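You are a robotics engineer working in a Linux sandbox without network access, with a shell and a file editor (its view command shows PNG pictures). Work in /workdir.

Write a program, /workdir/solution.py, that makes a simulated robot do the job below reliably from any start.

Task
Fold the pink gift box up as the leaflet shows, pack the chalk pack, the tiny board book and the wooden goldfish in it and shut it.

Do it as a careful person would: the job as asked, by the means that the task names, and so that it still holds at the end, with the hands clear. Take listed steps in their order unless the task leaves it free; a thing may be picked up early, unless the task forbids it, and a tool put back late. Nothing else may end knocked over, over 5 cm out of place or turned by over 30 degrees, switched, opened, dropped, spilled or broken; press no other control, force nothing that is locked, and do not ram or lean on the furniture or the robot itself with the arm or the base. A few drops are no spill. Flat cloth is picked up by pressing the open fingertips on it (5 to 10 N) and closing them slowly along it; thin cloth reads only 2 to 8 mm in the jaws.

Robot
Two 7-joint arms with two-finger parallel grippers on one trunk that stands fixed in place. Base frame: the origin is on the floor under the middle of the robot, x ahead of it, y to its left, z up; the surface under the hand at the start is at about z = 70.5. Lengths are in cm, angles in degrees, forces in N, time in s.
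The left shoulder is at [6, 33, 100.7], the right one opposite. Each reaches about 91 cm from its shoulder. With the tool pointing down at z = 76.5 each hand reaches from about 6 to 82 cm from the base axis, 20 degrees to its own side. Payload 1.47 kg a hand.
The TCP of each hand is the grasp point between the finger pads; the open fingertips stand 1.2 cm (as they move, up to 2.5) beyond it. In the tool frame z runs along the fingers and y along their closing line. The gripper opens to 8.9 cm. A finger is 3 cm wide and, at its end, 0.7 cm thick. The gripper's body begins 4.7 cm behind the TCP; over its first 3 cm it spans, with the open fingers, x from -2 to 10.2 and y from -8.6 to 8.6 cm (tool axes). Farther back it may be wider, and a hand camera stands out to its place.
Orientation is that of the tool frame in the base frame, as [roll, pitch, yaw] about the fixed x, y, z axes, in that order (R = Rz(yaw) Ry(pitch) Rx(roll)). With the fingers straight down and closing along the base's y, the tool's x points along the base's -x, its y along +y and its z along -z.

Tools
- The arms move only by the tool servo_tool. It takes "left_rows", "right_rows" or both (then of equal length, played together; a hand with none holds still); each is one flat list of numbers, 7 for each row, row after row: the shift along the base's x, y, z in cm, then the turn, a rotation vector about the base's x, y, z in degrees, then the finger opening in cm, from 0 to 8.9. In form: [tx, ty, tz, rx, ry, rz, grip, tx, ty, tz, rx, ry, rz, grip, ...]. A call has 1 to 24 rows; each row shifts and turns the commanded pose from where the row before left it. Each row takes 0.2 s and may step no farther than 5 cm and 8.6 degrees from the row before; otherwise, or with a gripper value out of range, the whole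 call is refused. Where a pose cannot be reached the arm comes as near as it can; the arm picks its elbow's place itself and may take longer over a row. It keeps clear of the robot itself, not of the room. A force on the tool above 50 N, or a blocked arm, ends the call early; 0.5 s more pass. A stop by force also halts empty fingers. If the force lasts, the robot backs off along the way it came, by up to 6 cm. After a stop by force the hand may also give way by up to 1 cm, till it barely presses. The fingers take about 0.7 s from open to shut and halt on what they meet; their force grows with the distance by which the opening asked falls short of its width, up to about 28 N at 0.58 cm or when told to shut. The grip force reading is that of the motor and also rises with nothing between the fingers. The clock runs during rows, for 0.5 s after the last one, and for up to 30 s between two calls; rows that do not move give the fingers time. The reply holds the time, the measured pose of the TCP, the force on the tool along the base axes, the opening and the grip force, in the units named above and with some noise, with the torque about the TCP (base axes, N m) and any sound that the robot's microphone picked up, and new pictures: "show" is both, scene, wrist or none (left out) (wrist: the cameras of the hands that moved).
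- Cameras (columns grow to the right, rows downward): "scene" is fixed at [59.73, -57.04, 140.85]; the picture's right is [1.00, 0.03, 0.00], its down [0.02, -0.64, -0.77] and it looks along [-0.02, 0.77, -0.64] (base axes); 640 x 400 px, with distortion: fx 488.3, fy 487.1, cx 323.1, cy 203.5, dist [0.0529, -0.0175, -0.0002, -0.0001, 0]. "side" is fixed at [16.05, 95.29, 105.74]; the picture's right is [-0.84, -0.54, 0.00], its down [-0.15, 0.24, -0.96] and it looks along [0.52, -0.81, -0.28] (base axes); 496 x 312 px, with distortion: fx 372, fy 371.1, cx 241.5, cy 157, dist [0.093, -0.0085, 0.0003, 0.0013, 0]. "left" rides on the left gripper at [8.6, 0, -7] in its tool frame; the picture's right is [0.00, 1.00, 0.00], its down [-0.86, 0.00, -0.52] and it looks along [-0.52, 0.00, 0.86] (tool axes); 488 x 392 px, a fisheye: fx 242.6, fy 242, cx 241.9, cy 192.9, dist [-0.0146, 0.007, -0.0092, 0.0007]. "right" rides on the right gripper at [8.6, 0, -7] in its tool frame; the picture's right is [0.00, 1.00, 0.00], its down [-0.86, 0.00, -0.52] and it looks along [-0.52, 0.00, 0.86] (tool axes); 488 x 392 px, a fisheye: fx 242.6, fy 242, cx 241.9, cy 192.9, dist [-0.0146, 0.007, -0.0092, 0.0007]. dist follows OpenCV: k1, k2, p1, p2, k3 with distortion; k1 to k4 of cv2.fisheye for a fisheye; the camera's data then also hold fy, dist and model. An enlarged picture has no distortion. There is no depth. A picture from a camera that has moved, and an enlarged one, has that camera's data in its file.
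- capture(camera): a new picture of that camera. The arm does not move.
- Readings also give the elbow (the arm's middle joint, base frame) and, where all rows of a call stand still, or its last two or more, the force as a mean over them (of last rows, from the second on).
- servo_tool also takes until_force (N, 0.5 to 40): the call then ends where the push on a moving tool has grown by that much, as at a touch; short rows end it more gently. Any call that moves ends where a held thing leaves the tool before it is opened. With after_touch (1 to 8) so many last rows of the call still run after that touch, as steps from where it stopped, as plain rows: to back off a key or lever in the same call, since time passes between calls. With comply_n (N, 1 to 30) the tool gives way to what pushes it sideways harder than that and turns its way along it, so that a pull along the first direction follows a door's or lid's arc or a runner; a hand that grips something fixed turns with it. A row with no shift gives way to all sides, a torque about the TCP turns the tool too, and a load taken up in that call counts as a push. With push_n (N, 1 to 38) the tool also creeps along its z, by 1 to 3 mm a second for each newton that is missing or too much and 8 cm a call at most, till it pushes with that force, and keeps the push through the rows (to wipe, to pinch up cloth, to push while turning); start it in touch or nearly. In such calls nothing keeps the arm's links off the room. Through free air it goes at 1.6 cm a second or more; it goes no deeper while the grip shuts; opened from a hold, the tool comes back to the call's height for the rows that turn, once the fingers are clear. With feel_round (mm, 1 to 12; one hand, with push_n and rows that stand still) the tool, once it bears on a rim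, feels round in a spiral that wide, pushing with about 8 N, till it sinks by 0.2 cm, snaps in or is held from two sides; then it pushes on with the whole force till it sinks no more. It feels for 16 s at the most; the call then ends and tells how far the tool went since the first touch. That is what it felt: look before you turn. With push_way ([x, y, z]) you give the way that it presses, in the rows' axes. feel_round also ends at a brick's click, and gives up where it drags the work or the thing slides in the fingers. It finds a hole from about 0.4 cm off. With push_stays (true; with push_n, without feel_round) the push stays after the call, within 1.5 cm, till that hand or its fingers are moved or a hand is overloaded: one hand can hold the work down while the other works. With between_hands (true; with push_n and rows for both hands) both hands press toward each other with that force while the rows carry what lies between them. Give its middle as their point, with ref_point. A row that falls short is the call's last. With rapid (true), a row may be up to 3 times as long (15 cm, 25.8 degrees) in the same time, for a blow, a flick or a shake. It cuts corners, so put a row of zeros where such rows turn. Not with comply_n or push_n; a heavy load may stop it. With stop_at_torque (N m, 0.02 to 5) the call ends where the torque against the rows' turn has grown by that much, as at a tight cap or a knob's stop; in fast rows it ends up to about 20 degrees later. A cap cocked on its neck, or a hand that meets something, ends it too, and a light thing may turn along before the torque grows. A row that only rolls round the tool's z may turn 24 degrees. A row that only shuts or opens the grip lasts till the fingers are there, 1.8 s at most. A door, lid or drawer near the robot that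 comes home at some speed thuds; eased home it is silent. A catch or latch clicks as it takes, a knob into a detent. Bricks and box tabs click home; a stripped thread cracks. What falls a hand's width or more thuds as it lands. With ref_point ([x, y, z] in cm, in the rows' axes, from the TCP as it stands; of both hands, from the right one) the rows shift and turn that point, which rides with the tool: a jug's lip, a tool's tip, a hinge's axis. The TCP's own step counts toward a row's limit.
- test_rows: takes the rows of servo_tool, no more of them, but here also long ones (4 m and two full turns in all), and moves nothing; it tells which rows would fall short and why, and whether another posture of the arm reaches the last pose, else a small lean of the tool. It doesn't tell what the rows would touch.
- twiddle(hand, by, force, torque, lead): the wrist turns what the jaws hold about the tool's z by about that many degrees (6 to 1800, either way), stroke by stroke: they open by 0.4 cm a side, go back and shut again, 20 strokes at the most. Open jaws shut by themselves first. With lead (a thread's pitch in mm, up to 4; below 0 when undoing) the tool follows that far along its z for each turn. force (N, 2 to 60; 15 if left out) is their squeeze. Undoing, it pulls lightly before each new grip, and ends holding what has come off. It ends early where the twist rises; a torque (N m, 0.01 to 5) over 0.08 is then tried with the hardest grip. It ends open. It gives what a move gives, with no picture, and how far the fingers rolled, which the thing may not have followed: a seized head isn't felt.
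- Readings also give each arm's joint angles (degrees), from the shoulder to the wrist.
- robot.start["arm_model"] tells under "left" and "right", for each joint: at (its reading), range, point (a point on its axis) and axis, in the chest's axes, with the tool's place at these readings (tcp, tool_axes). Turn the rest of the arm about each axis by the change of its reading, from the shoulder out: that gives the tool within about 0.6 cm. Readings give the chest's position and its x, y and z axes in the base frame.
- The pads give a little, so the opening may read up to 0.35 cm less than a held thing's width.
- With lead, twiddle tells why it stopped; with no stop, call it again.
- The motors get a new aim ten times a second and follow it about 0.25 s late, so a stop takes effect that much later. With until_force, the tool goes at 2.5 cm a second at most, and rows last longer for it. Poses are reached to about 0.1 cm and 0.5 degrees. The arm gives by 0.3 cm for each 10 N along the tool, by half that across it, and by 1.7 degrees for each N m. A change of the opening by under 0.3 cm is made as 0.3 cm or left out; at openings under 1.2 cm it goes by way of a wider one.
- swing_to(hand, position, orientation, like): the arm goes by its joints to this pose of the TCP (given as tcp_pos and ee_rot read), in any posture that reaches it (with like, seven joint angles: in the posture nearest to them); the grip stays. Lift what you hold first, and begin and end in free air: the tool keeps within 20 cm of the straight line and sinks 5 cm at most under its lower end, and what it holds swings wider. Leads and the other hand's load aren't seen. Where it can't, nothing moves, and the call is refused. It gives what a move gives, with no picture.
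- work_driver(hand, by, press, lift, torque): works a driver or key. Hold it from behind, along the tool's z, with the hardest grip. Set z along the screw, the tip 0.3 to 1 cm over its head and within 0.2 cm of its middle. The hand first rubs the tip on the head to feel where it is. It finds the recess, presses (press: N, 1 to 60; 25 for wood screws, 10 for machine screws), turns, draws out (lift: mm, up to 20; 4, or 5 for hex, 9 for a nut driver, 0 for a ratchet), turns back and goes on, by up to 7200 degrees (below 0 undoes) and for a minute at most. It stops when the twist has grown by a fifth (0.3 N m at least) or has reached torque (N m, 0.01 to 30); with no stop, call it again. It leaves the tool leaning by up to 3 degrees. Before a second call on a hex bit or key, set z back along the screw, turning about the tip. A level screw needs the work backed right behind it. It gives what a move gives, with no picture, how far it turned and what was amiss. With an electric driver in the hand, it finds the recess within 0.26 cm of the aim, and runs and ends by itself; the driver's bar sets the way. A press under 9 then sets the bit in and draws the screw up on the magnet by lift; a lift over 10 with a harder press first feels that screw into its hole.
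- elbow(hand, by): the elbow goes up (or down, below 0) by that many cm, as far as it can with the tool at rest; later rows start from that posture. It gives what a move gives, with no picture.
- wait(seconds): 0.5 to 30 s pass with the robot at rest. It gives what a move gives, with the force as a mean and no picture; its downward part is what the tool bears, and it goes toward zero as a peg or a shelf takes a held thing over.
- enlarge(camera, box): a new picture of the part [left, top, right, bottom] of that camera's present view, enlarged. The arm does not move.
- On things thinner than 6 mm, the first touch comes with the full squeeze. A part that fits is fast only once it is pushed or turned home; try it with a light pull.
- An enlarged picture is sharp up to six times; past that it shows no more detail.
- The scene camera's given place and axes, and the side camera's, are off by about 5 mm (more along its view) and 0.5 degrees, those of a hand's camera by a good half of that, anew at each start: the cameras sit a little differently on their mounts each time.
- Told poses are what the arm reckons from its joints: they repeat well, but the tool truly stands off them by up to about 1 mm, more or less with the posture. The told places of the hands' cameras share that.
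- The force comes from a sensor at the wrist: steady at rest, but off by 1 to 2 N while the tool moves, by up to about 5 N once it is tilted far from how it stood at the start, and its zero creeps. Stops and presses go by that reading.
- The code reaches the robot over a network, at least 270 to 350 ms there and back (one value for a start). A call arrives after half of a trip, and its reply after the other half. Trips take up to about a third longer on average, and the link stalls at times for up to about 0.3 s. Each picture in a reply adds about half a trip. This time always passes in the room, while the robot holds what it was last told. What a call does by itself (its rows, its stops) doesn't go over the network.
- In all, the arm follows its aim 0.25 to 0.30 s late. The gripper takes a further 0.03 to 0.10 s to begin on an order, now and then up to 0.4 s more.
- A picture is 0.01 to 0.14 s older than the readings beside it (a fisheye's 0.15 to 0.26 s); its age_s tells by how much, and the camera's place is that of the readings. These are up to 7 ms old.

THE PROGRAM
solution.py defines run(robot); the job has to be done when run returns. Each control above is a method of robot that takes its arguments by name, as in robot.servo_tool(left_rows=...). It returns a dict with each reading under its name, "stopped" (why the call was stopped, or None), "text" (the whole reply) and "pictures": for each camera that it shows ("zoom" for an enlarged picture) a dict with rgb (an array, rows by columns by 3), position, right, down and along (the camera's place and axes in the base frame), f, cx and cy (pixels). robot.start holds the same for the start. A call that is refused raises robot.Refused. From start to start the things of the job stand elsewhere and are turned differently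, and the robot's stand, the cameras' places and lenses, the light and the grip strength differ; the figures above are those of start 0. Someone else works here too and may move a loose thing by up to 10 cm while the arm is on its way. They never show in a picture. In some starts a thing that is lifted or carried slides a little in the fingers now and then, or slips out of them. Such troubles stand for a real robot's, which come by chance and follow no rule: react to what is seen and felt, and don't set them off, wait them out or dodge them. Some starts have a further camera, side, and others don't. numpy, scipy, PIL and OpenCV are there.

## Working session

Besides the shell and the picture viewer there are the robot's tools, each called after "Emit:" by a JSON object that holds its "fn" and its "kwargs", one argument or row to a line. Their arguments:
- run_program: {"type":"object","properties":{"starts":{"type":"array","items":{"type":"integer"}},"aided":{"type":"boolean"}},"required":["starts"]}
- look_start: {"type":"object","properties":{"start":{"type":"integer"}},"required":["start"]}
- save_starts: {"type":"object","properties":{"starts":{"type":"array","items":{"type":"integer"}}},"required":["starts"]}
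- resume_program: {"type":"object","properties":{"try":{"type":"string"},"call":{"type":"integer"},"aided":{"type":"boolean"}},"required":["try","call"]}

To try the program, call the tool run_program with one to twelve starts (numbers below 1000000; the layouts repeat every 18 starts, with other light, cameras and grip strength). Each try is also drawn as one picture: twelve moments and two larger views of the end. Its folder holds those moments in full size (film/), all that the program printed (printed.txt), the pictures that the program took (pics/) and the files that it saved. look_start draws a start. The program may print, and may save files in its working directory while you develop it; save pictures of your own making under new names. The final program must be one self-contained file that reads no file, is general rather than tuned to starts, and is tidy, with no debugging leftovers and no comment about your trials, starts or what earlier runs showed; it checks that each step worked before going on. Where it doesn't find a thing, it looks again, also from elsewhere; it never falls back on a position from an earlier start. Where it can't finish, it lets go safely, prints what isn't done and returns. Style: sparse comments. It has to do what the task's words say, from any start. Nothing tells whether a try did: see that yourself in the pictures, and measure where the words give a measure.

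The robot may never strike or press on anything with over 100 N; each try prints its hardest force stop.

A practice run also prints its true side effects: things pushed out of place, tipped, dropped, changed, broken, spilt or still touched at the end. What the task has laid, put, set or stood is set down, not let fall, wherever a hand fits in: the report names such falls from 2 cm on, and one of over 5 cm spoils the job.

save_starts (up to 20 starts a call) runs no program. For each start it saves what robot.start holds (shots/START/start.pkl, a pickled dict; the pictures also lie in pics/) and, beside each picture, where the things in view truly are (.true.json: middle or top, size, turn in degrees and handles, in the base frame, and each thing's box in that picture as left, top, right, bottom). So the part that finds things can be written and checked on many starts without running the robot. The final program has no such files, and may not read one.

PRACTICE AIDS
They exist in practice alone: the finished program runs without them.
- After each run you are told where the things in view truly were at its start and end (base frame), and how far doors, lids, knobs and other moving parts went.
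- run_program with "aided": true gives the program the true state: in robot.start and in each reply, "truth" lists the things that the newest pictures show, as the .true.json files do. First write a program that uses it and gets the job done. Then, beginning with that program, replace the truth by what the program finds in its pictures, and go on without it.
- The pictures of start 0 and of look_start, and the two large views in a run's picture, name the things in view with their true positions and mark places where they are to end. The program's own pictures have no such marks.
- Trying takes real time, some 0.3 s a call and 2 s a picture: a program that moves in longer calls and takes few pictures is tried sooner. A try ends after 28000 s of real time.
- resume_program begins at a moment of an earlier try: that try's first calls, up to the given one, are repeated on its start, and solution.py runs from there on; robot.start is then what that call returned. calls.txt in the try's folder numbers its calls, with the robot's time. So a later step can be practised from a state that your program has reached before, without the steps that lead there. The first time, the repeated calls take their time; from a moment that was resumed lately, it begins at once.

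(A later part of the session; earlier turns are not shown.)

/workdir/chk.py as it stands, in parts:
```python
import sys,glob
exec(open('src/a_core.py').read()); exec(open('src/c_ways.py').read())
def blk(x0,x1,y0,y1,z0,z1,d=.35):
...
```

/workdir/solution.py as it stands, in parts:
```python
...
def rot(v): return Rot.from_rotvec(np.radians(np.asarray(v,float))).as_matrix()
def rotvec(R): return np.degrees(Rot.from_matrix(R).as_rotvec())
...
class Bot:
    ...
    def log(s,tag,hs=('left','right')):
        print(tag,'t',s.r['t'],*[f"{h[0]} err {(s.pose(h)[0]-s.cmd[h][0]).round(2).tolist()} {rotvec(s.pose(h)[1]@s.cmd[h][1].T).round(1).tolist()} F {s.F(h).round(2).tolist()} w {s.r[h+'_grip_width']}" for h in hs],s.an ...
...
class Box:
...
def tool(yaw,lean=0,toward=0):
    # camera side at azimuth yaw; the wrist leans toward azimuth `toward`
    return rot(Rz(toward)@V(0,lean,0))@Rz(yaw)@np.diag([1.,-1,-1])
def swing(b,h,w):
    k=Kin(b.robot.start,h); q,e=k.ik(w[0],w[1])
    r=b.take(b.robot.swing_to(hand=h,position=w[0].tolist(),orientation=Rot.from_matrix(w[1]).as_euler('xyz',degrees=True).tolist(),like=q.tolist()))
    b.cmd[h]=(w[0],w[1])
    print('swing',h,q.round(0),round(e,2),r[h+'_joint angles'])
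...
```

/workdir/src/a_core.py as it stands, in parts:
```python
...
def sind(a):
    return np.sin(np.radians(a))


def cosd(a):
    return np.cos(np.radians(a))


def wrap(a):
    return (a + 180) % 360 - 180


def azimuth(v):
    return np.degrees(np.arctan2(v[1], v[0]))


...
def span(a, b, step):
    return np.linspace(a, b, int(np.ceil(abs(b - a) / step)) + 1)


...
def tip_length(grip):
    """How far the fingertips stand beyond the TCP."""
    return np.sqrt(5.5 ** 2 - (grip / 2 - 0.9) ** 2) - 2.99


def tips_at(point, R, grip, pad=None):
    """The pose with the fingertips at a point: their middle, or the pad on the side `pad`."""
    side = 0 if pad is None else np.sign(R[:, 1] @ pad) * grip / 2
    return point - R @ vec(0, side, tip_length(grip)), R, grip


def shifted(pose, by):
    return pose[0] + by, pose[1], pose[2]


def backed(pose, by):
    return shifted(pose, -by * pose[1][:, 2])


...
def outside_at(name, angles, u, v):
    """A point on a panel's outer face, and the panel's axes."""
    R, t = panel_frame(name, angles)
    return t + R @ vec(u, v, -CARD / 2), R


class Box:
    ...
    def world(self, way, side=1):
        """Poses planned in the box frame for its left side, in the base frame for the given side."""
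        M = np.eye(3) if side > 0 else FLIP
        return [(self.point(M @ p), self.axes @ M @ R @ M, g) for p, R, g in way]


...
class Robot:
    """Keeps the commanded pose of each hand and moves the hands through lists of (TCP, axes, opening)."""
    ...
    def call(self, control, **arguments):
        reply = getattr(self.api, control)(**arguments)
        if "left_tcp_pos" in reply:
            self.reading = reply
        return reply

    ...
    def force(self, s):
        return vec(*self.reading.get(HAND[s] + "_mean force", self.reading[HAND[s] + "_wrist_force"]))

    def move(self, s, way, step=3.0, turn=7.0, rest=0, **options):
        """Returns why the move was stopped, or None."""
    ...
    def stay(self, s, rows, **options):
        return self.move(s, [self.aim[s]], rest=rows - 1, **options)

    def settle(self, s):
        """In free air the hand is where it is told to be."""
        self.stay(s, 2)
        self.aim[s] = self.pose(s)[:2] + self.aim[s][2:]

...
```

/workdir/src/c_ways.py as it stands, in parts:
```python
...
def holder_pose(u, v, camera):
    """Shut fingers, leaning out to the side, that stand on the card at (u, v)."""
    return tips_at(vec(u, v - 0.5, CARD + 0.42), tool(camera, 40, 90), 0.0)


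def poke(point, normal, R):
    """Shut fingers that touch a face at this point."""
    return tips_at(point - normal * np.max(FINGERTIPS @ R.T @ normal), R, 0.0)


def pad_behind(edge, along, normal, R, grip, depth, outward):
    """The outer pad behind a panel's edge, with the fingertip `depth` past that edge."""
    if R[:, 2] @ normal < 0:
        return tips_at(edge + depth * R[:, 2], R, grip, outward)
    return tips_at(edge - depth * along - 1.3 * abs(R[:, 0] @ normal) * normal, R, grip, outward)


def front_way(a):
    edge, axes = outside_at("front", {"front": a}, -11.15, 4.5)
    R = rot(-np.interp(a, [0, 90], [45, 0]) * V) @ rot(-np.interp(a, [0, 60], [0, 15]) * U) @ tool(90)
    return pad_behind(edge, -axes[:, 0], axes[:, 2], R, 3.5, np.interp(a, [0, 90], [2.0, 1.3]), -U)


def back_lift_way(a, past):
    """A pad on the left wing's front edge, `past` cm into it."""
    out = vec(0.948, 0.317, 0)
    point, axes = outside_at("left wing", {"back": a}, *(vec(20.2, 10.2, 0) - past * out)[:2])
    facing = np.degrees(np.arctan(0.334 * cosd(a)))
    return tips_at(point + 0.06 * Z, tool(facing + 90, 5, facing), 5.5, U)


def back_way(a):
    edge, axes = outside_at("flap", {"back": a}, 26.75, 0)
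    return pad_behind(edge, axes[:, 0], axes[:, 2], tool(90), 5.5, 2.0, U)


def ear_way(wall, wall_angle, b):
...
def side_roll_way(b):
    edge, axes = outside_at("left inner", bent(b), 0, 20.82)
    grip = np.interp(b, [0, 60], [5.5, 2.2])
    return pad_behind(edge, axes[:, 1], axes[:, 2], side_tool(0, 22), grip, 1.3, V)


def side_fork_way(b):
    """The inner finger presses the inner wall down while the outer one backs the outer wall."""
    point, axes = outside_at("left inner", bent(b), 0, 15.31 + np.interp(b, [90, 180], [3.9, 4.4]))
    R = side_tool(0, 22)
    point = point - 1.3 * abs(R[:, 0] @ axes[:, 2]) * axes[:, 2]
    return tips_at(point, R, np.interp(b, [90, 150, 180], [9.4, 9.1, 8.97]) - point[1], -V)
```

```bash
cd /workdir && python3 - <<'E'
s=open('src/c_ways.py').read()
a=s.index('def front_way'); b=s.index('def back_lift_way')
s=s[:a]+'''def front_lift_way(a, past):
    point, _ = outside_at("front", {"front": a}, past - 11.15, 3.5)
    return tips_at(point + 0.06 * Z, tool(90, np.interp(a, [10, 45], [5, 15]), 180), 5.5, -U)


def front_way(a):
    edge, axes = outside_at("front", {"front": a}, -11.15, 3.5)
    R = rot(-np.interp(a, [0, 45, 90], [30, 15, 0]) * V) @ rot(-np.interp(a, [45, 100], [0, 15]) * U) @ tool(90)
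    grip = np.interp(a, [60, 110], [5.5, 3.0])
    return pad_behind(edge, -axes[:, 0], axes[:, 2], R, grip, np.interp(a, [0, 45], [2.0, 1.3]), -U)


'''+s[b:]
open('src/c_ways.py','w').write(s)
E
cat > src/d_ops.py <<'E'


# ---------------------------------------------------------------- the job

class Job:
    def __init__(self, robot):
        self.bot = Robot(robot)
        self.box = None

    def go(self, s, way, **options):
        return self.bot.move(s, self.box.world(way, s), **options)

    def glide(self, s, pose):
        self.bot.glide(s, self.box.world([pose], s)[0])

    def rise(self, s, height):
        p, R, grip = self.bot.aim[s]
        self.bot.move(s, [(p + max(0, TABLE + height - p[2]) * Z, R, grip)])

    def drag(self, goal):
        bot, start = self.bot, self.box.place.copy()
        pose = tips_at(vec(1, 0, CARD), tool(0), 8.9)
        self.glide(1, shifted(pose, 10 * Z))
        self.go(1, [shifted(pose, 1.2 * Z)])
        self.go(1, [shifted(pose, -0.5 * Z)], step=0.3, until_force=4)
        push = dict(push_n=8, push_way=[0, 0, -1])
        bot.stay(1, 5, **push)
        sunk = (bot.aim[1][0] - self.box.world([pose])[0][0])[2] * Z
        way = [shifted(Box(*(start + (goal - start) * f)).world([pose])[0], sunk) for f in span(0, 1, 0.2)[1:]]
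        bot.move(1, way, step=0.7, turn=2.5, rest=2, **push)
        bot.move(1, [shifted(bot.aim[1], 4 * Z)], step=1)
        self.box.place = goal

    def hold(self, s, u, v, camera, force=22):
        bot, pose = self.bot, holder_pose(u, v, camera)
        self.glide(s, shifted(pose, 9 * Z))
        self.go(s, [shifted(pose, 3 * Z)])
        bot.settle(s)
        self.go(s, [shifted(pose, 0.8 * Z)])
        self.go(s, [shifted(pose, -0.6 * Z)], step=0.3, until_force=4)
        slack = np.zeros(3)
        for rows in (10, 4, 4):
            bot.move(s, [shifted(bot.aim[s], slack)], rest=rows, push_n=force, push_way=[0, 0, -1], push_stays=True)
            slack = bot.force(s) * [1, 1, 0] / 35
            note("hold", bot.force(s))
            if np.linalg.norm(slack) < 0.04:
                break

    def let_go(self, s, height=12):
        self.bot.move(s, [shifted(self.bot.aim[s], 2 * Z)], step=0.5)
        self.rise(s, height)
        self.bot.settle(s)

    def table_under(self, s, pose):
        """Sets the fingertip of this pose on the table; returns how far that is from where it should be."""
        self.glide(s, shifted(pose, 8 * Z))
        self.go(s, [shifted(pose, 2.5 * Z)])
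        self.bot.settle(s)
        self.go(s, [shifted(pose, 0.6 * Z)])
        self.go(s, [shifted(pose, -0.5 * Z)], step=0.15, until_force=2.5)
        off = self.bot.pose(s)[0][2] - TABLE - pose[0][2] - 0.03
        note("table", off)
        self.go(s, [shifted(pose, off * Z)], step=0.2)
        return off * Z

    def lift_edge(self, s, way, angles, past):
        off = self.table_under(s, way(0, -0.7))
        self.go(s, [shifted(way(0, past[0]), off)], step=0.2, rest=2)
        watch(self, s, "edge")
        for part in np.array_split(np.c_[angles, past], 3):
            self.go(s, [shifted(way(a, p), off) for a, p in part], step=0.5)
            watch(self, s, "lift %d" % part[-1][0])

    def fold_front(self, overhang):
        if overhang:
            self.glide(1, shifted(front_way(0), vec(-3, 0, 8)))
            self.go(1, [shifted(front_way(0), vec(-2, 0, 0))])
            self.go(1, [front_way(a) for a in span(0, 50, 5)], step=0.6)
        else:
            angles = span(0, 48, 4)
            self.lift_edge(1, front_lift_way, angles, np.interp(angles, [0, 12, 35, 48], [0.8, 1.3, 1.3, 1.0]))
        self.go(1, [front_way(a) for a in span(55, 142, 6)], step=0.7, rest=2)
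        watch(self, 1, "front")
        self.bot.call("wait", seconds=20)
        self.go(1, [front_way(a) for a in span(142, 72, 6)], step=0.6)
        self.rise(1, 12)

    def lift_back(self):
        angles = span(0, 88, 3)
        self.lift_edge(1, back_lift_way, angles, np.interp(angles, [0, 15, 50, 88], [0.55, 0.9, 1.0, 1.4]))
        self.go(1, [back_lift_way(a, 1.4) for a in span(88, 40, 4)], step=1.2)
        self.go(1, [shifted(self.planned(1), vec(1, 4, 0))])
        self.rise(1, 26)

    def planned(self, s):
        p, R, grip = self.bot.aim[s]
        M = np.eye(3) if s > 0 else FLIP
        return M @ self.box.axes.T @ (p - self.box.centre), M @ self.box.axes.T @ R @ M, grip

    def fold_back(self):
        a = self.box.angles["back"] + self.box.angles["lid"] * 0.7
        self.glide(1, shifted(back_way(a), vec(2.5, 0, 6)))
        self.go(1, [shifted(back_way(a), vec(2.5, 0, 0))])
        self.go(1, [back_way(x) for x in span(a, 100, 4)], step=1.3)
        watch(self, 1, "back 100")
        self.go(1, [back_way(x) for x in span(100, 148, 4)], step=1.3, rest=2)
        watch(self, 1, "back")
        self.bot.call("wait", seconds=20)
        self.go(1, [back_way(x) for x in span(148, 76, 4)], step=1.2)
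        self.rise(1, 28)

    def fold_ear(self, s, wall):
        lean, now = self.box.angles[wall], self.box.angles[HAND[s] + " " + wall + " ear"]
        first = ear_way(wall, lean, now - 18)
        self.glide(s, backed(first, 9))
        self.go(s, [first], step=1.5)
        self.go(s, [ear_way(wall, lean, b) for b in span(now - 18, 152, 8)], step=0.7, rest=2)
        watch(self, s, wall + " ear")
        self.go(s, [ear_way(wall, lean, b) for b in span(152, 66, 8)], step=0.7)
        self.go(s, [backed(ear_way(wall, lean, 66), 8)], step=1.5)

    def fold_side(self, s):
        angles = span(0, 90, 3)
        self.lift_edge(s, side_lift_way, angles, np.interp(angles, [0, 15, 50, 90], [0.55, 0.9, 1.0, 1.3]))
        self.go(s, [side_roll_way(b) for b in span(0, 45, 7)], step=0.6)
        watch(self, s, "roll 45")
        self.go(s, [side_roll_way(b) for b in span(45, 86, 7)], step=0.6)
        watch(self, s, "roll 86")
        last, fork = side_roll_way(86), side_fork_way(86)
        self.go(s, [tips_at(fork[0] + fork[1] @ vec(0, fork[2] / 2, tip_length(fork[2])), last[1], last[2], -V)], step=0.5)
        watch(self, s, "over")
        self.go(s, [fork], step=0.25)
        watch(self, s, "fork")
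        for a, b in ((86, 120), (120, 150), (150, 180)):
            self.go(s, [side_fork_way(x) for x in span(a, b, 5)], step=0.4, rest=2)
            watch(self, s, "fork %d" % b)
        self.go(s, [side_fork_way(180)[:2] + (0.0,)], rest=5)
        watch(self, s, "pinch")
E
cat > src/z_dev.py <<'E'


import builtins, pickle
_LOG = open("log.txt", "w")
np.set_printoptions(precision=2, suppress=True, linewidth=200)
def note(*a): builtins.print(*a, file=_LOG, flush=True)
print = note
NAMES = {"front wall": "front", "back wall": "back", "tuck flap": "flap"}
def _name(t):
    n = t["name"][14:]
    n = NAMES.get(n, n).replace(" outer wall", " outer").replace(" inner wall", " inner").replace(" wall top", " top").replace("lid wing", "wing")
    return n
def true_angles(r): return {_name(t): t["now"] for t in r.get("truth", []) if "now" in t and "gift" in t["name"]}
def short(A): return " ".join("%s=%.0f" % ("".join(w[0] for w in k.split()) if " " in k else k, v) for k, v in sorted(A.items()) if abs(v) > .5)
def true_place(r):
    T = {t["name"]: t for t in r["truth"]}
    b = T.get("pink gift box")
    if b is None: return None
    yaw = wrap(b["yaw"] + 90); c = np.array(b["centre"][:2]); num = 0; den = 25.
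    for n, p in (("front wall", (-5.4, 0)), ("back wall", (5.4, 0)), ("left outer wall", (0, 8.83)), ("right outer wall", (0, -8.83))):
        t = T.get("pink gift box " + n)
        if t: w = np.dot(p, p); num += w * wrap(azimuth(np.array(t["pivot"][:2]) - c) - azimuth(p) - yaw); den += w
    return vec(*c, yaw + num / den), b["tilt"], b["centre"][2]
def true_look(job, tag="look", cam="scene"):
    r = job.bot.call("capture", camera=cam)
    tp = true_place(r); A = true_angles(r)
    if job.box is None: job.box = Box(*tp[0])
    if tp: job.box.place = tp[0]
    job.box.angles.update({k: v for k, v in A.items() if k in PANELS})
    note(tag, "t", job.bot.reading["t"], "n", CALLS[0], tp, short(A), [k for k in A if k not in PANELS])
WATCH = [True]
def watch(job, s, tag):
    bot = job.bot; M = job.box.axes.T
    txt = "  %-10s err %s %s F %s w %.2f" % (tag, M @ (bot.pose(s)[0] - bot.aim[s][0]), rotvec(bot.pose(s)[1] @ bot.aim[s][1].T).round(0), (M @ bot.force(s)).round(1), bot.pose(s)[2])
    if WATCH[0]:
        r = bot.call("capture", camera="scene")
        if r.get("truth"):
            tp = true_place(r)
            txt += " | " + short(true_angles(r)) + (" | d %s tilt %s" % ((tp[0] - job.box.place).round(1), tp[1]) if tp else "")
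    note(txt, "n", CALLS[0])
CALLS = [0]
_call = Robot.call
def _logged(self, control, **a):
    r = _call(self, control, **a); CALLS[0] += 1
    ex = [l for l in r["text"].split("\n") if l.strip() and not l.startswith(("left_", "right_", "t:", "chest", "left joints", "right joints", "stopped", "picture", "Picture"))]
    if control in ("capture", "enlarge"): ex = []
    if ex: note("   !", CALLS[0], [e[:160] for e in ex])
    if r.get("stopped") and "until_force" not in a: note("   stopped", CALLS[0], r["stopped"][:120])
    return r
Robot.call = _logged
E
python3 - <<'E'
import pickle
st=pickle.load(open('/workdir/shots/2/start.pkl','rb'))
open('/workdir/src/z_dev.py','a').write('ARM_MODEL = %r\n'%st['arm_model']+'''def dev_job(robot):
    robot.start.setdefault("arm_model", ARM_MODEL)
    robot.start.setdefault("chest position", [0, 0, 100.71])
    return Job(robot)
''')
E
cat > build.sh <<'E'
#!/bin/bash
# dev build: ./build.sh dev/xN.py
cd /workdir; cat src/[a-y]_*.py src/z_dev.py $1 > solution.py; python3 -m pyflakes solution.py 2>/dev/null | grep -v redefinition; python3 -c "import ast;ast.parse(open('solution.py').read())"
E
cat > lg <<'E'
#!/bin/bash
cd /workdir; for d in $(ls -d runs/* | tail -${1:-1}); do echo "== $d"; cat $d/log.txt; done
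E
chmod +x build.sh lg
cat > dev/x1.py <<'E'
def run(robot):
    job = dev_job(robot); bot = job.bot
    true_look(job)
    bot.swing(1, job.box.world([tips_at(vec(0, 5, 25), tool(0), 8.9)])[0])
    bot.swing(-1, job.box.world([shifted(holder_pose(2.8, 22, 0), 22 * Z)], -1)[0])
    job.drag(vec(50, 20.5, 0))
    job.rise(1, 15); job.glide(1, shifted(front_lift_way(0, -.7), vec(0, 5, 18)))
    true_look(job)
    job.hold(-1, 2.8, 1.5, 0); true_look(job)
    job.fold_front(False); true_look(job, "FRONT")
    job.let_go(-1, 18)
    job.glide(1, shifted(back_lift_way(0, -.7), vec(0, 0, 18)))
    job.glide(-1, job.box.world and shifted(holder_pose(-1.2, 8, 180), 16 * Z))
    job.hold(-1, -1.2, 2, 180); true_look(job)
    job.lift_back(); true_look(job, "BACKLIFT")
    job.let_go(-1, 13)
    job.hold(-1, -1.2, 17.5, 180); true_look(job)
    job.fold_back(); true_look(job, "BACK")
E
./build.sh dev/x1.py
```

```text
(no output)
```

Emit:
{"fn": "run_program", "kwargs": {
  "starts": [2],
  "aided": true
}}

```text
start 2: the program ran to its end; ended at 230 s after 100 calls; force stops 0; side effects: gift box right inner is still touched; picture: runs/018_start2/film.png
truly, at the start (base frame, cm): pink gift box middle [50.4, 26.2, 70.6], turned -85.0 degrees; chalk pack middle [53.6, -12.2, 71.9], turned -98.0 degrees; pink gift box inside top [50.8, 26.3, 70.8], turned -85.0 degrees; tiny board book middle [48.6, -22.7, 71.9], turned -81.0 degrees; wooden goldfish middle [44.8, -11.4, 71.9], turned -85.0 degrees; pink gift box right outer wall middle [51.3, 14.5, 70.6], turned to -0.0 degrees (shut 90.0, open 0.0); pink gift box front wall middle [42.1, 25.6, 70.6], turned to 0.0 degrees (shut 90.0, open 0.0); pink gift box right front ear middle [43.1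, 14.7, 70.6], turned to -0.0 degrees (shut 90.0, open 0.0); pink gift box right wall top middle [51.6, 11.3, 70.6], turned to 0.0 degrees (shut 90.0, open 0.0); pink gift box back wall middle [58.7, 26.9, 70.6], turned to -0.0 degrees (shut 90.0, open 0.0); pink gift box right back ear middle [59.4, 16.0, 70.6], turned to 0.0 degrees (shut 90.0, open 0.0); pink gift box right inner wall middle [51.8, 8.1, 70.6], turned to 0.0 degrees (shut 90.0, open 0.0); wooden play tray middle [48.8, -18.2, 71.2], turned -93.0 degrees; pink gift box left outer wall middle [49.4, 37.9, 70.6], turned to -0.0 degrees (shut 90.0, open 0.0); pink gift box left front ear middle [41.4, 36.4, 70.6], turned to -0.0 degrees (shut 90.0, open 0.0); pink gift box left back ear middle [57.6, 37.7, 70.6], turned to 0.0 degrees (shut 90.0, open 0.0)
truly, at the end (base frame, cm): pink gift box middle [50.2, 21.5, 70.8], turned -87.0 degrees; chalk pack middle [53.6, -12.2, 71.9], turned -98.0 degrees; pink gift box inside top [50.6, 21.5, 70.9], turned -87.0 degrees; tiny board book middle [48.6, -22.7, 71.9], turned -81.0 degrees; wooden goldfish middle [44.8, -11.4, 71.9], turned -85.0 degrees; pink gift box right inner wall middle [51.2, 3.4, 70.6], turned to 0.8 degrees (shut 90.0, open 0.0); pink gift box right wall top middle [51.0, 6.6, 70.7], turned to 0.4 degrees (shut 90.0, open 0.0); pink gift box right outer wall middle [50.9, 9.8, 70.7], turned to -1.1 degrees (shut 90.0, open 0.0); pink gift box right front ear middle [42.7, 10.2, 70.8], turned to 0.0 degrees (shut 90.0, open 0.0); pink gift box right back ear middle [59.0, 11.1, 70.7], turned to 0.1 degrees (shut 90.0, open 0.0); left birch drawer middle [53.1, 14.4, 59.1], slid to 0.0 (shut 0.0, open 30.4); pink gift box right lid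 wing middle [67.2, 12.6, 71.4], turned to 0.0 degrees (shut 90.0, open 0.0); pink gift box front wall middle [42.0, 21.1, 70.8], turned to 0.0 degrees (shut 90.0, open 0.0); pink gift box back wall middle [58.5, 22.0, 70.7], turned to -1.2 degrees (shut 90.0, open 0.0); wooden play tray middle [48.8, -18.2, 71.2], turned -93.0 degrees; pink gift box lid middle [66.6, 22.4, 71.4], turned to 9.2 degrees (shut 90.0, open 0.0)
truly, parts that move: pink gift box right outer wall turns from 90 (shut) to 0 (open) degrees: -0 at the start, -1.5 to 0.1 on the way, -1.1 at the end; pink gift box front wall turns from 90 (shut) to 0 (open) degrees: 0 at the start, 0 to 8.7 on the way, 0 at the end; pink gift box right front ear turns from 90 (shut) to 0 (open) degrees: -0 at the start, -0 to -0 on the way, 0 at the end; pink gift box right wall top turns from 90 (shut) to 0 (open) degrees: 0 at the start, -0.1 to 0.6 on the way, 0.4 at the end; pink gift box back wall turns from 90 (shut) to 0 (open) degrees: -0 at the start, -1.6 to 14.2 on the way, -1.2 at the end; pink gift box right back ear turns from 90 (shut) to 0 (open) degrees: 0 at the start, 0 to 0.1 on the way, 0.1 at the end; pink gift box right inner wall turns from 90 (shut) to 0 (open) degrees: 0 at the start, 0 to 0.9 on the way, 0.8 at the end; pink gift box left outer wall turns from 90 (shut) to 0 (open) degrees: -0 at the start, -0.1 to 0.1 on the way, -0.1 at the end
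```

```bash
cd /workdir; ./lg
```

```text
== runs/018_start2
look t 0.0 n 1 (array([50.4 , 26.2 ,  4.65]), 0, 70.6)  []
look t 25.0 n 12 (array([50.3 , 21.6 ,  3.58]), 0, 70.7)  []
hold [-4.77 -6.17 18.84]
hold [-2.54 -3.44 20.84]
hold [-1.32 -1.44 21.33]
look t 40.2 n 21 (array([50.5 , 21.8 ,  3.65]), 0, 70.6)  []
table -0.04087348669617505
  edge       err [-0.63 -0.02 -0.06] [ 0.  1. -0.] F [-9.7  1.   6.6] w 5.73 |  | d [0.1 0.  0. ] tilt 0 n 29
  lift 16    err [-0.63  0.1  -0.32] [ 0.  1. -0.] F [-7.7  2.  -1.2] w 5.63 | front=9 | d [ 0.6  0.  -1.4] tilt 0 n 31
  lift 32    err [-0.03  0.    0.03] [-0. -0. -0.] F [ 0.3  0.1 -0.2] w 5.52 |  | d [ 0.6  0.  -1.4] tilt 0 n 33
  lift 48    err [-0.04 -0.01 -0.01] [ 0. -0. -0.] F [ 0.4  0.1 -0.1] w 5.52 |  | d [ 0.6  0.  -1.4] tilt 0 n 35
  front      err [-0.06 -0.05 -0.02] [ 0. -0. -0.] F [ 0.3  0.2 -0. ] w 2.97 |  | d [ 0.6  0.  -1.4] tilt 0 n 37
FRONT t 88.9 n 41 (array([51.1 , 21.8 ,  2.21]), 0, 70.6)  []
hold [-4.89 -6.77 19.14]
hold [-2.91 -2.94 21.16]
hold [-1.81 -2.05 21.98]
look t 117.2 n 56 (array([50.6 , 21.8 ,  2.21]), 0, 70.6)  []
table -0.04087348669617505
  edge       err [0.29 0.19 0.03] [ 0. -0.  1.] F [ 7.   1.5 -0.1] w 5.63 |  | d [0.  0.  0.3] tilt 0 n 64
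  lift 29    err [0.32 0.33 0.07] [ 0. -1.  1.] F [6.4 3.1 1.6] w 5.63 | back=14 lw=6 lid=21 | d [ 0.  -0.1  0.3] tilt 0 n 66
  lift 58    err [-0.01  0.04 -0.12] [-0. -0.  0.] F [ 0.2 -0.2  0.1] w 5.52 |  | d [ 0.  -0.1  0.3] tilt 0 n 68
  lift 88    err [-0.01 -0.02 -0.03] [-0. -0.  0.] F [ 0.2 -0.2  0. ] w 5.52 |  | d [ 0.  -0.1  0.3] tilt 0 n 70
BACKLIFT t 153.2 n 74 (array([50.6 , 21.7 ,  2.54]), 0, 70.6)  []
hold [-5.02 -6.78 19.91]
hold [-2.62 -2.52 20.95]
hold [-1.69 -2.09 22.12]
look t 172.2 n 86 (array([50.4 , 21.5 ,  2.68]), 0, 70.7) lid=8 []
  back 100   err [-0.14  0.03 -0.02] [ 0. -0.  0.] F [ 0.3 -0.3  0.2] w 5.52 | back=-1 ri=1 ro=-1 | d [-0.2  0.   0.3] tilt 0 n 92
  back       err [-0.09  0.   -0.02] [ 0. -0.  0.] F [ 0.4 -0.1  0. ] w 5.52 | back=-1 ri=1 ro=-1 | d [-0.2  0.   0.5] tilt 0 n 95
BACK t 229.6 n 100 (array([50.2 , 21.5 ,  3.19]), 0, 70.8) back=-1 lid=9 ri=1 ro=-1 []
```

```bash
cd /workdir && cat > dev/x2.py <<'E'
def prise(job, s, way, L, outward, N, top, lean=5):
    bot = job.bot
    off = job.table_under(s, way(0, -0.7))
    job.go(s, [shifted(way(0, 0.2), off)], step=0.2)
    def push(a): return dict(push_n=N, push_way=(job.box.axes @ (-outward * cosd(a) - Z * sind(a))).tolist())
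    bot.stay(s, 6, **push(0)); watch(job, s, "edge")
    for a in range(0, top, 8):
        job.go(s, [shifted(way(x, 0.2), off) for x in (a + 4, a + 8)], step=0.25, **push(a + 4)); watch(job, s, "a %d" % (a + 8))
    job.go(s, [shifted(job.planned(s), 3 * outward + Z)], step=.5); bot.settle(s)
def run(robot):
    job = dev_job(robot); bot = job.bot
    true_look(job)
    def way(a, past):
        point, _ = outside_at("front", {"front": a}, past - 11.15, 2.8)
        return tips_at(point + 0.06 * Z, tool(90, 5, 180), 5.5, -U)
    job.rise(1, 15)
    prise(job, 1, way, 5.75, -U, 11, 48); true_look(job)
    job.rise(1, 15)
    def way(a, past):
        point, _ = outside_at("left inner", {"left outer": a}, 0, 20.82 - past)
        return tips_at(point + 0.65 * V, tool(0), 0.)
    prise(job, 1, way, 12, V, 5, 40); true_look(job)
    job.rise(1, 15)
E
./build.sh dev/x2.py; sed -n 18,23p runs/018_start2/calls.txt
```

```text
18 36.6 s servo_tool
19 38.4 s servo_tool
20 40.2 s servo_tool
21 40.5 s capture
22 42.3 s servo_tool
23 43.5 s servo_tool
```

Emit:
{"fn": "resume_program", "kwargs": {
  "try": "018_start2",
  "call": 21,
  "aided": true
}}

```text
start 2: the program ran to its end; ended at 108 s after 50 calls; force stops 0; side effects: gift box is still touched; picture: runs/019_start2/film.png
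truly, at the start (base frame, cm): pink gift box middle [50.4, 26.2, 70.6], turned -85.0 degrees; chalk pack middle [53.6, -12.2, 71.9], turned -98.0 degrees; pink gift box inside top [50.8, 26.3, 70.8], turned -85.0 degrees; tiny board book middle [48.6, -22.7, 71.9], turned -81.0 degrees; wooden goldfish middle [44.8, -11.4, 71.9], turned -85.0 degrees; pink gift box right outer wall middle [51.3, 14.5, 70.6], turned to -0.0 degrees (shut 90.0, open 0.0); pink gift box front wall middle [42.1, 25.6, 70.6], turned to 0.0 degrees (shut 90.0, open 0.0); pink gift box right front ear middle [43.1, 14.7, 70.6], turned to -0.0 degrees (shut 90.0, open 0.0); pink gift box right wall top middle [51.6, 11.3, 70.6], turned to 0.0 degrees (shut 90.0, open 0.0); pink gift box back wall middle [58.7, 26.9, 70.6], turned to -0.0 degrees (shut 90.0, open 0.0); pink gift box right back ear middle [59.4, 16.0, 70.6], turned to 0.0 degrees (shut 90.0, open 0.0); pink gift box right inner wall middle [51.8, 8.1, 70.6], turned to 0.0 degrees (shut 90.0, open 0.0); wooden play tray middle [48.8, -18.2, 71.2], turned -93.0 degrees; pink gift box left outer wall middle [49.4, 37.9, 70.6], turned to -0.0 degrees (shut 90.0, open 0.0); pink gift box left front ear middle [41.4, 36.4, 70.6], turned to -0.0 degrees (shut 90.0, open 0.0); pink gift box left back ear middle [57.6, 37.7, 70.6], turned to 0.0 degrees (shut 90.0, open 0.0)
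truly, at the end (base frame, cm): pink gift box middle [51.1, 21.9, 70.6], turned -88.0 degrees; chalk pack middle [53.6, -12.2, 71.9], turned -98.0 degrees; pink gift box inside top [51.5, 21.9, 70.8], turned -88.0 degrees; tiny board book middle [48.6, -22.7, 71.9], turned -81.0 degrees; wooden goldfish middle [44.8, -11.4, 71.9], turned -85.0 degrees; pink gift box back wall middle [59.4, 22.2, 70.7], turned to 0.0 degrees (shut 90.0, open 0.0); pink gift box right outer wall middle [51.6, 10.1, 70.7], turned to 0.1 degrees (shut 90.0, open 0.0); pink gift box right back ear middle [59.7, 11.3, 70.7], turned to 0.1 degrees (shut 90.0, open 0.0); pink gift box front wall middle [42.8, 21.5, 70.7], turned to 0.0 degrees (shut 90.0, open 0.0); pink gift box right wall top middle [51.7, 6.9, 70.7], turned to -0.0 degrees (shut 90.0, open 0.0); pink gift box right front ear middle [43.4, 10.7, 70.7], turned to 0.0 degrees (shut 90.0, open 0.0); pink gift box lid middle [67.5, 22.5, 70.7], turned to -0.0 degrees (shut 90.0, open 0.0); left birch drawer middle [53.1, 14.4, 59.1], slid to 0.0 (shut 0.0, open 30.4); pink gift box left inner wall middle [50.4, 40.0, 70.7], turned to -1.6 degrees (shut 90.0, open 0.0); pink gift box left back ear middle [58.8, 33.0, 70.7], turned to 0.0 degrees (shut 90.0, open 0.0); pink gift box left outer wall middle [50.6, 33.6, 70.7], turned to 0.2 degrees (shut 90.0, open 0.0)
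truly, parts that move: pink gift box right outer wall turns from 90 (shut) to 0 (open) degrees: -0 at the start, -0 to 0.1 on the way, 0.1 at the end; pink gift box front wall turns from 90 (shut) to 0 (open) degrees: 0 at the start, 0 to 4.5 on the way, 0 at the end; pink gift box right front ear turns from 90 (shut) to 0 (open) degrees: -0 at the start, -0 to -0 on the way, 0 at the end; pink gift box right wall top turns from 90 (shut) to 0 (open) degrees: 0 at the start, 0 to 0 on the way, -0 at the end; pink gift box back wall turns from 90 (shut) to 0 (open) degrees: -0 at the start, -0 to -0 on the way, 0 at the end; pink gift box right back ear turns from 90 (shut) to 0 (open) degrees: 0 at the start, 0 to 0.1 on the way, 0.1 at the end; pink gift box right inner wall turns from 90 (shut) to 0 (open) degrees: 0 at the start, 0 to 0 on the way, -0 at the end; pink gift box left outer wall turns from 90 (shut) to 0 (open) degrees: -0 at the start, -0 to 9.9 on the way, 0.2 at the end
```

```bash
cd /workdir; ./lg
```

```text
== runs/019_start2
look t 40.5 n 1 (array([50.5 , 21.8 ,  3.65]), 0, 70.6)  []
table -0.030873486696169933
  edge       err [ 0.07  0.03 -0.1 ] [-0.  1. -0.] F [-8.8 -0.2  5.7] w 5.75 |  | d [ 0.1  0.1 -0. ] tilt 0 n 11
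  a 8        err [ 0.28  0.1  -0.35] [ 0.  1. -0.] F [-8.3  1.4 -1. ] w 5.63 | front=4 | d [ 0.4  0.  -0.8] tilt 0 n 13
  a 16       err [ 1.13  0.05 -0.19] [-0.  0.  0.] F [-0.5  0.1 -0.2] w 5.52 |  | d [ 0.6  0.1 -1.3] tilt 0 n 15
  a 24       err [ 2.81 -0.03 -0.73] [-0. -0.  0.] F [ 0.1 -0.1 -0.3] w 5.52 |  | d [ 0.6  0.1 -1.3] tilt 0 n 17
  a 32       err [ 4.18  0.02 -1.37] [-0. -0.  0.] F [ 0.   0.  -0.2] w 5.52 |  | d [ 0.6  0.1 -1.1] tilt 0 n 19
  a 40       err [ 5.22  0.05 -2.15] [-0. -0.  0.] F [ 0.1 -0.   0. ] w 5.52 |  | d [ 0.6  0.1 -1.1] tilt 0 n 21
  a 48       err [ 6.05  0.08 -2.95] [-0. -0.  0.] F [ 0.1 -0.1  0. ] w 5.52 |  | d [ 0.6  0.1 -1.1] tilt 0 n 23
look t 70.9 n 26 (array([51.1 , 21.9 ,  2.54]), 0, 70.6)  []
table -0.03586398650020747
  edge       err [0.01 0.19 0.04] [-0. -0.  0.] F [-0.6  4.6  2.4] w 0.00 |  | d [0. 0. 0.] tilt 0 n 36
  a 8        err [ 0.03  0.1  -0.03] [-0. -0.  0.] F [0.4 4.1 0.4] w 0.00 | li=4 lo=3 lt=4 | d [0. 0. 0.] tilt 0 n 38
  a 16       err [ 0.02 -0.01 -0.08] [ 0. -0.  0.] F [0.6 4.4 0.8] w 0.00 | li=9 lo=6 lt=10 | d [0. 0. 0.] tilt 0 n 40
  a 24       err [-0.01 -0.19 -0.1 ] [ 0. -0.  0.] F [1.6 4.2 0.9] w 0.00 | li=13 lo=10 lt=14 | d [0. 0. 0.] tilt 0 n 42
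  a 32       err [-0.04 -0.76 -0.33] [-0. -0.  0.] F [0.1 0.1 0. ] w 0.00 | li=-2 lt=2 | d [0. 0. 0.] tilt 0 n 44
  a 40       err [-0.01 -2.07 -1.27] [-0. -0.  0.] F [ 0.2 -0.1 -0.2] w 0.00 | li=-2 lt=2 | d [0. 0. 0.] tilt 0 n 46
look t 106.4 n 49 (array([51.1 , 21.9 ,  2.54]), 0, 70.6) li=-2 lt=2 []
```

```bash
cd /workdir && cat > dev/x2.py <<'E'
def prise(job, s, edge, outward, L, N, top, lean=0):
    bot = job.bot; az = azimuth(outward)
    R = tool(az + 90 if az < 60 else az - 90, lean, az)
    def way(a, past):
        return tips_at(edge + outward * (0.65 + (L - past) * cosd(a) - L) + Z * (L - past) * sind(a), R, 0.)
    job.rise(s, 10)
    off = job.table_under(s, way(0, -0.7))
    job.go(s, [shifted(way(0, 0.3), off)], step=0.2)
    def push(a): return dict(push_n=N, push_way=(job.box.axes @ (-outward * cosd(a) - Z * sind(a))).tolist())
    bot.stay(s, 8, **push(0)); watch(job, s, "edge")
    for a in range(0, top, 8):
        job.go(s, [shifted(way(x, 0.3), off) for x in (a + 4, a + 8)], step=0.25, **push(a + 4)); watch(job, s, "a %d" % (a + 8))
        if np.linalg.norm(bot.force(s)) < 1.5: break
    job.go(s, [shifted(job.planned(s), 3 * outward + Z)], step=.5); bot.settle(s)
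    true_look(job)
def run(robot):
    job = dev_job(robot); bot = job.bot
    true_look(job)
    prise(job, 1, vec(-11.15, -2.8, 0), -U, 5.75, 11, 48)
    prise(job, 1, vec(0, 20.82, 0), V, 7, 8.5, 48)
    prise(job, 1, vec(20.2, 10.2, 0), vec(.948, .317, 0), 14, 6, 32)
    job.rise(1, 15)
E
./build.sh dev/x2.py
```

```text
(no output)
```

Emit:
{"fn": "resume_program", "kwargs": {
  "try": "018_start2",
  "call": 21,
  "aided": true
}}

```text
start 2: the program ran to its end; ended at 138 s after 67 calls; force stops 0; side effects: gift box is still touched; picture: runs/020_start2/film.png
truly, at the start (base frame, cm): pink gift box middle [50.4, 26.2, 70.6], turned -85.0 degrees; chalk pack middle [53.6, -12.2, 71.9], turned -98.0 degrees; pink gift box inside top [50.8, 26.3, 70.8], turned -85.0 degrees; tiny board book middle [48.6, -22.7, 71.9], turned -81.0 degrees; wooden goldfish middle [44.8, -11.4, 71.9], turned -85.0 degrees; pink gift box right outer wall middle [51.3, 14.5, 70.6], turned to -0.0 degrees (shut 90.0, open 0.0); pink gift box front wall middle [42.1, 25.6, 70.6], turned to 0.0 degrees (shut 90.0, open 0.0); pink gift box right front ear middle [43.1, 14.7, 70.6], turned to -0.0 degrees (shut 90.0, open 0.0); pink gift box right wall top middle [51.6, 11.3, 70.6], turned to 0.0 degrees (shut 90.0, open 0.0); pink gift box back wall middle [58.7, 26.9, 70.6], turned to -0.0 degrees (shut 90.0, open 0.0); pink gift box right back ear middle [59.4, 16.0, 70.6], turned to 0.0 degrees (shut 90.0, open 0.0); pink gift box right inner wall middle [51.8, 8.1, 70.6], turned to 0.0 degrees (shut 90.0, open 0.0); wooden play tray middle [48.8, -18.2, 71.2], turned -93.0 degrees; pink gift box left outer wall middle [49.4, 37.9, 70.6],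 turned to -0.0 degrees (shut 90.0, open 0.0); pink gift box left front ear middle [41.4, 36.4, 70.6], turned to -0.0 degrees (shut 90.0, open 0.0); pink gift box left back ear middle [57.6, 37.7, 70.6], turned to 0.0 degrees (shut 90.0, open 0.0)
truly, at the end (base frame, cm): pink gift box middle [51.0, 21.8, 70.6], turned -86.0 degrees; chalk pack middle [53.6, -12.2, 71.9], turned -98.0 degrees; pink gift box inside top [51.4, 21.8, 70.8], turned -86.0 degrees; tiny board book middle [48.6, -22.7, 71.9], turned -81.0 degrees; wooden goldfish middle [44.8, -11.4, 71.9], turned -85.0 degrees; pink gift box back wall middle [59.3, 22.3, 70.7], turned to 0.1 degrees (shut 90.0, open 0.0); pink gift box right outer wall middle [51.7, 10.1, 70.7], turned to 0.1 degrees (shut 90.0, open 0.0); pink gift box right back ear middle [59.8, 11.5, 70.7], turned to 0.1 degrees (shut 90.0, open 0.0); pink gift box front wall middle [42.7, 21.3, 70.7], turned to 0.1 degrees (shut 90.0, open 0.0); pink gift box right wall top middle [51.9, 6.9, 70.7], turned to -0.0 degrees (shut 90.0, open 0.0); pink gift box right front ear middle [43.5, 10.4, 70.7], turned to 0.0 degrees (shut 90.0, open 0.0); pink gift box lid middle [67.4, 22.9, 70.7], turned to 0.5 degrees (shut 90.0, open 0.0); left birch drawer middle [53.1, 14.4, 59.1], slid to 0.0 (shut 0.0, open 30.4); pink gift box left back ear middle [58.4, 33.2, 70.7], turned to 0.0 degrees (shut 90.0, open 0.0); pink gift box left outer wall middle [50.2, 33.5, 70.7], turned to 0.1 degrees (shut 90.0, open 0.0); pink gift box left lid wing middle [66.8, 32.7, 70.7], turned to 0.4 degrees (shut 90.0, open 0.0)
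truly, parts that move: pink gift box right outer wall turns from 90 (shut) to 0 (open) degrees: -0 at the start, -0 to 0.1 on the way, 0.1 at the end; pink gift box front wall turns from 90 (shut) to 0 (open) degrees: 0 at the start, 0 to 10 on the way, 0.1 at the end; pink gift box right front ear turns from 90 (shut) to 0 (open) degrees: -0 at the start, -0 to -0 on the way, 0 at the end; pink gift box right wall top turns from 90 (shut) to 0 (open) degrees: 0 at the start, 0 to 0 on the way, -0 at the end; pink gift box back wall turns from 90 (shut) to 0 (open) degrees: -0 at the start, -0 to 13.5 on the way, 0.1 at the end; pink gift box right back ear turns from 90 (shut) to 0 (open) degrees: 0 at the start, 0 to 0.1 on the way, 0.1 at the end; pink gift box right inner wall turns from 90 (shut) to 0 (open) degrees: 0 at the start, 0 to 0 on the way, 0 at the end; pink gift box left outer wall turns from 90 (shut) to 0 (open) degrees: -0 at the start, -0 to 0.1 on the way, 0.1 at the end
```

```bash
cd /workdir; ./lg
```

```text
== runs/020_start2
look t 40.5 n 1 (array([50.5 , 21.8 ,  3.65]), 0, 70.6)  []
table -0.015863986500211452
  edge       err [-0.22  0.01 -0.01] [-0.  0. -0.] F [-10.1  -0.7   8.1] w 0.00 |  | d [0.1 0.1 0. ] tilt 0 n 11
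  a 8        err [-0.05  0.14 -0.32] [ 0.  1. -0.] F [-7.7 -1.3 -0.5] w 0.00 | front=4 | d [ 0.3  0.1 -0.2] tilt 0 n 13
  a 16       err [ 0.14  0.14 -0.45] [ 0.  1. -0.] F [-9.4  0.5 -1.2] w 0.00 | front=10 | d [ 0.5  0.1 -0.2] tilt 0 n 15
  a 24       err [ 1.17 -0.06 -0.18] [-0. -0.  0.] F [-0.  -0.2 -0.1] w 0.00 |  | d [ 0.6  0.1 -0.2] tilt 0 n 17
look t 69.4 n 20 (array([51.1 , 21.9 ,  3.43]), 0, 70.6)  []
table -0.015863986500211452
  edge       err [-0.1   0.24  0.01] [ 1. -0.  0.] F [0.6 7.6 2.1] w 0.00 |  | d [-0.1  0.  -0. ] tilt 0 n 30
  a 8        err [-0.14  0.19 -0.18] [1. 0. 0.] F [-0.   8.3  0.7] w 0.00 | li=4 lt=4 | d [-0.1 -0.1  0.2] tilt 0 n 32
  a 16       err [-0.14  0.17 -0.15] [ 1. -0.  0.] F [0.7 8.6 1.5] w 0.00 | li=8 lt=8 | d [-0.1 -0.1  0.2] tilt 0 n 34
  a 24       err [-0.12  0.09 -0.06] [ 1. -0.  0.] F [0.1 7.8 1.9] w 0.00 | li=14 lt=13 | d [-0.1 -0.1  0.2] tilt 0 n 36
  a 32       err [-0.14  0.04 -0.06] [1. 0. 0.] F [-0.7  7.5  3.1] w 0.00 | li=22 lt=15 | d [-0.1 -0.1  0.2] tilt 0 n 38
  a 40       err [-0.13 -0.03 -0.07] [0. 0. 0.] F [-1.8  6.   3.7] w 0.00 | li=32 lt=15 | d [-0.1 -0.1  0.2] tilt 0 n 40
  a 48       err [-0.13 -0.18 -0.13] [0. 0. 0.] F [-1.9  4.9  4.6] w 0.00 | li=46 lt=12 | d [-0.1 -0.1  0.2] tilt 0 n 42
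look t 103.6 n 45 (array([51.  , 21.8 ,  3.65]), 0, 70.6) li=19 lt=-1 []
table 0.004136013499784569
  edge       err [0.08 0.14 0.07] [ 1. -1.  0.] F [ 5.2  1.7 -0.2] w 0.00 |  | d [0.  0.  0.2] tilt 0 n 55
  a 8        err [0.04 0.17 0.02] [ 1. -1.  0.] F [ 5.4  2.  -0.1] w 0.00 | back=5 lw=3 lid=4 | d [ 0.   0.  -0.1] tilt 0 n 57
  a 16       err [-0.01  0.27  0.04] [ 1. -1.  1.] F [ 5.   3.  -0.2] w 0.00 | back=9 lw=6 lid=8 | d [ 0.   0.  -0.1] tilt 0 n 59
  a 24       err [-0.    0.37  0.04] [ 1. -1.  1.] F [5.6 4.5 0.4] w 0.00 | back=14 lw=7 lid=12 | d [ 0.   0.  -0.1] tilt 0 n 61
  a 32       err [-0.83 -0.29 -0.36] [ 0. -0.  0.] F [ 0.3  0.1 -0.1] w 0.00 |  | d [ 0.   0.  -0.1] tilt 0 n 63
look t 135.9 n 66 (array([51.  , 21.8 ,  3.65]), 0, 70.6)  []
```

```bash
cd /workdir && python3 - <<'E'
s=open('src/d_ops.py').read()
s=s.replace("pose = tips_at(vec(1, 0, CARD), tool(0), 8.9)","pose = tips_at(vec(0, 11.7, CARD), tool(90), 8.4)").replace("push_n=8,","push_n=12,")
a=s.index("    def lift_edge"); b=s.index("    def planned")
s=s[:a]+'''    def prise(self, s, panel, edge, outward, crease, R, force, top):
        """Lifts a flat edge by friction until its crease keeps a bend."""
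        bot = self.bot

        def at(a, past):
            point, axes = outside_at(panel, {crease: a}, *(edge - past * outward)[:2])
            return shifted(poke(point, -outward, R), 0.65 * abs(R[:, 1] @ Z) * Z), -axes @ outward

        off = self.table_under(s, at(0, -0.7)[0])
        self.go(s, [shifted(at(0, 0.3)[0], off)], step=0.2)
        mirror = self.box.axes @ (FLIP if s < 0 else np.eye(3))
        bot.stay(s, 6, push_n=force, push_way=(mirror @ at(0, 0)[1]).tolist())
        watch(self, s, "edge")
        bot.aim[s] = self.box.world([at(0, 0.3)[0]], s)[0]
        for a in np.linspace(0, top, 4)[:-1]:
            self.go(s, [at(a + top / 3 * f, 0.3)[0] for f in (0.5, 1)], step=0.3, push_n=force,
                    push_way=(mirror @ at(a + top / 6, 0)[1]).tolist())
            watch(self, s, "prise %d" % (a + top / 3))
            if np.linalg.norm(bot.force(s)) < 2:
                break
        self.go(s, [shifted(self.planned(s), 2.5 * outward)], step=0.5)
        bot.settle(s)

    def fold_front(self):
        self.glide(1, shifted(front_way(0), vec(-2.5, 0, 8)))
        self.go(1, [shifted(front_way(0), vec(-2.5, 0, 0))])
        self.go(1, [front_way(a) for a in span(0, 45, 5)], step=0.6)
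        watch(self, 1, "front 45")
        self.go(1, [front_way(a) for a in span(45, 142, 6)], step=0.7, rest=2)
        watch(self, 1, "front")
        self.bot.call("wait", seconds=20)
        self.go(1, [front_way(a) for a in span(142, 72, 6)], step=0.6)
        self.rise(1, 12)

    def lift_back(self):
        self.prise(1, "left wing", vec(20.2, 10.2, 0), vec(0.948, 0.317, 0), "lid", tool(108.5), 8.5, 30)

'''+s[b:]
open('src/d_ops.py','w').write(s)
E
cat > dev/x1.py <<'E'
def run(robot):
    job = dev_job(robot); bot = job.bot
    true_look(job)
    bot.swing(1, job.box.world([tips_at(vec(0, 11, 25), tool(90), 8.9)])[0])
    bot.swing(-1, job.box.world([shifted(holder_pose(2.8, 22, 0), 22 * Z)], -1)[0])
    job.drag(vec(42.5, 20.5, -8))
    job.rise(1, 15); true_look(job)
    job.drag(vec(42.5, 20.5, 0))
    job.rise(1, 15); job.glide(1, shifted(front_way(0), vec(0, 5, 18)))
    true_look(job); note(bot.reading["left_joint angles"])
    job.hold(-1, 2.8, 1.5, 0); true_look(job)
    job.fold_front(); true_look(job, "FRONT"); note(bot.reading["left_joint angles"])
    job.let_go(-1, 18)
    job.glide(1, tips_at(vec(20, 10, 18), tool(108), 0))
    job.glide(-1, shifted(holder_pose(-1.2, 8, 180), 16 * Z))
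    job.hold(-1, -1.2, 2, 180); true_look(job)
    job.lift_back(); true_look(job, "BACKLIFT")
E
./build.sh dev/x1.py
```

```text
(no output)
```

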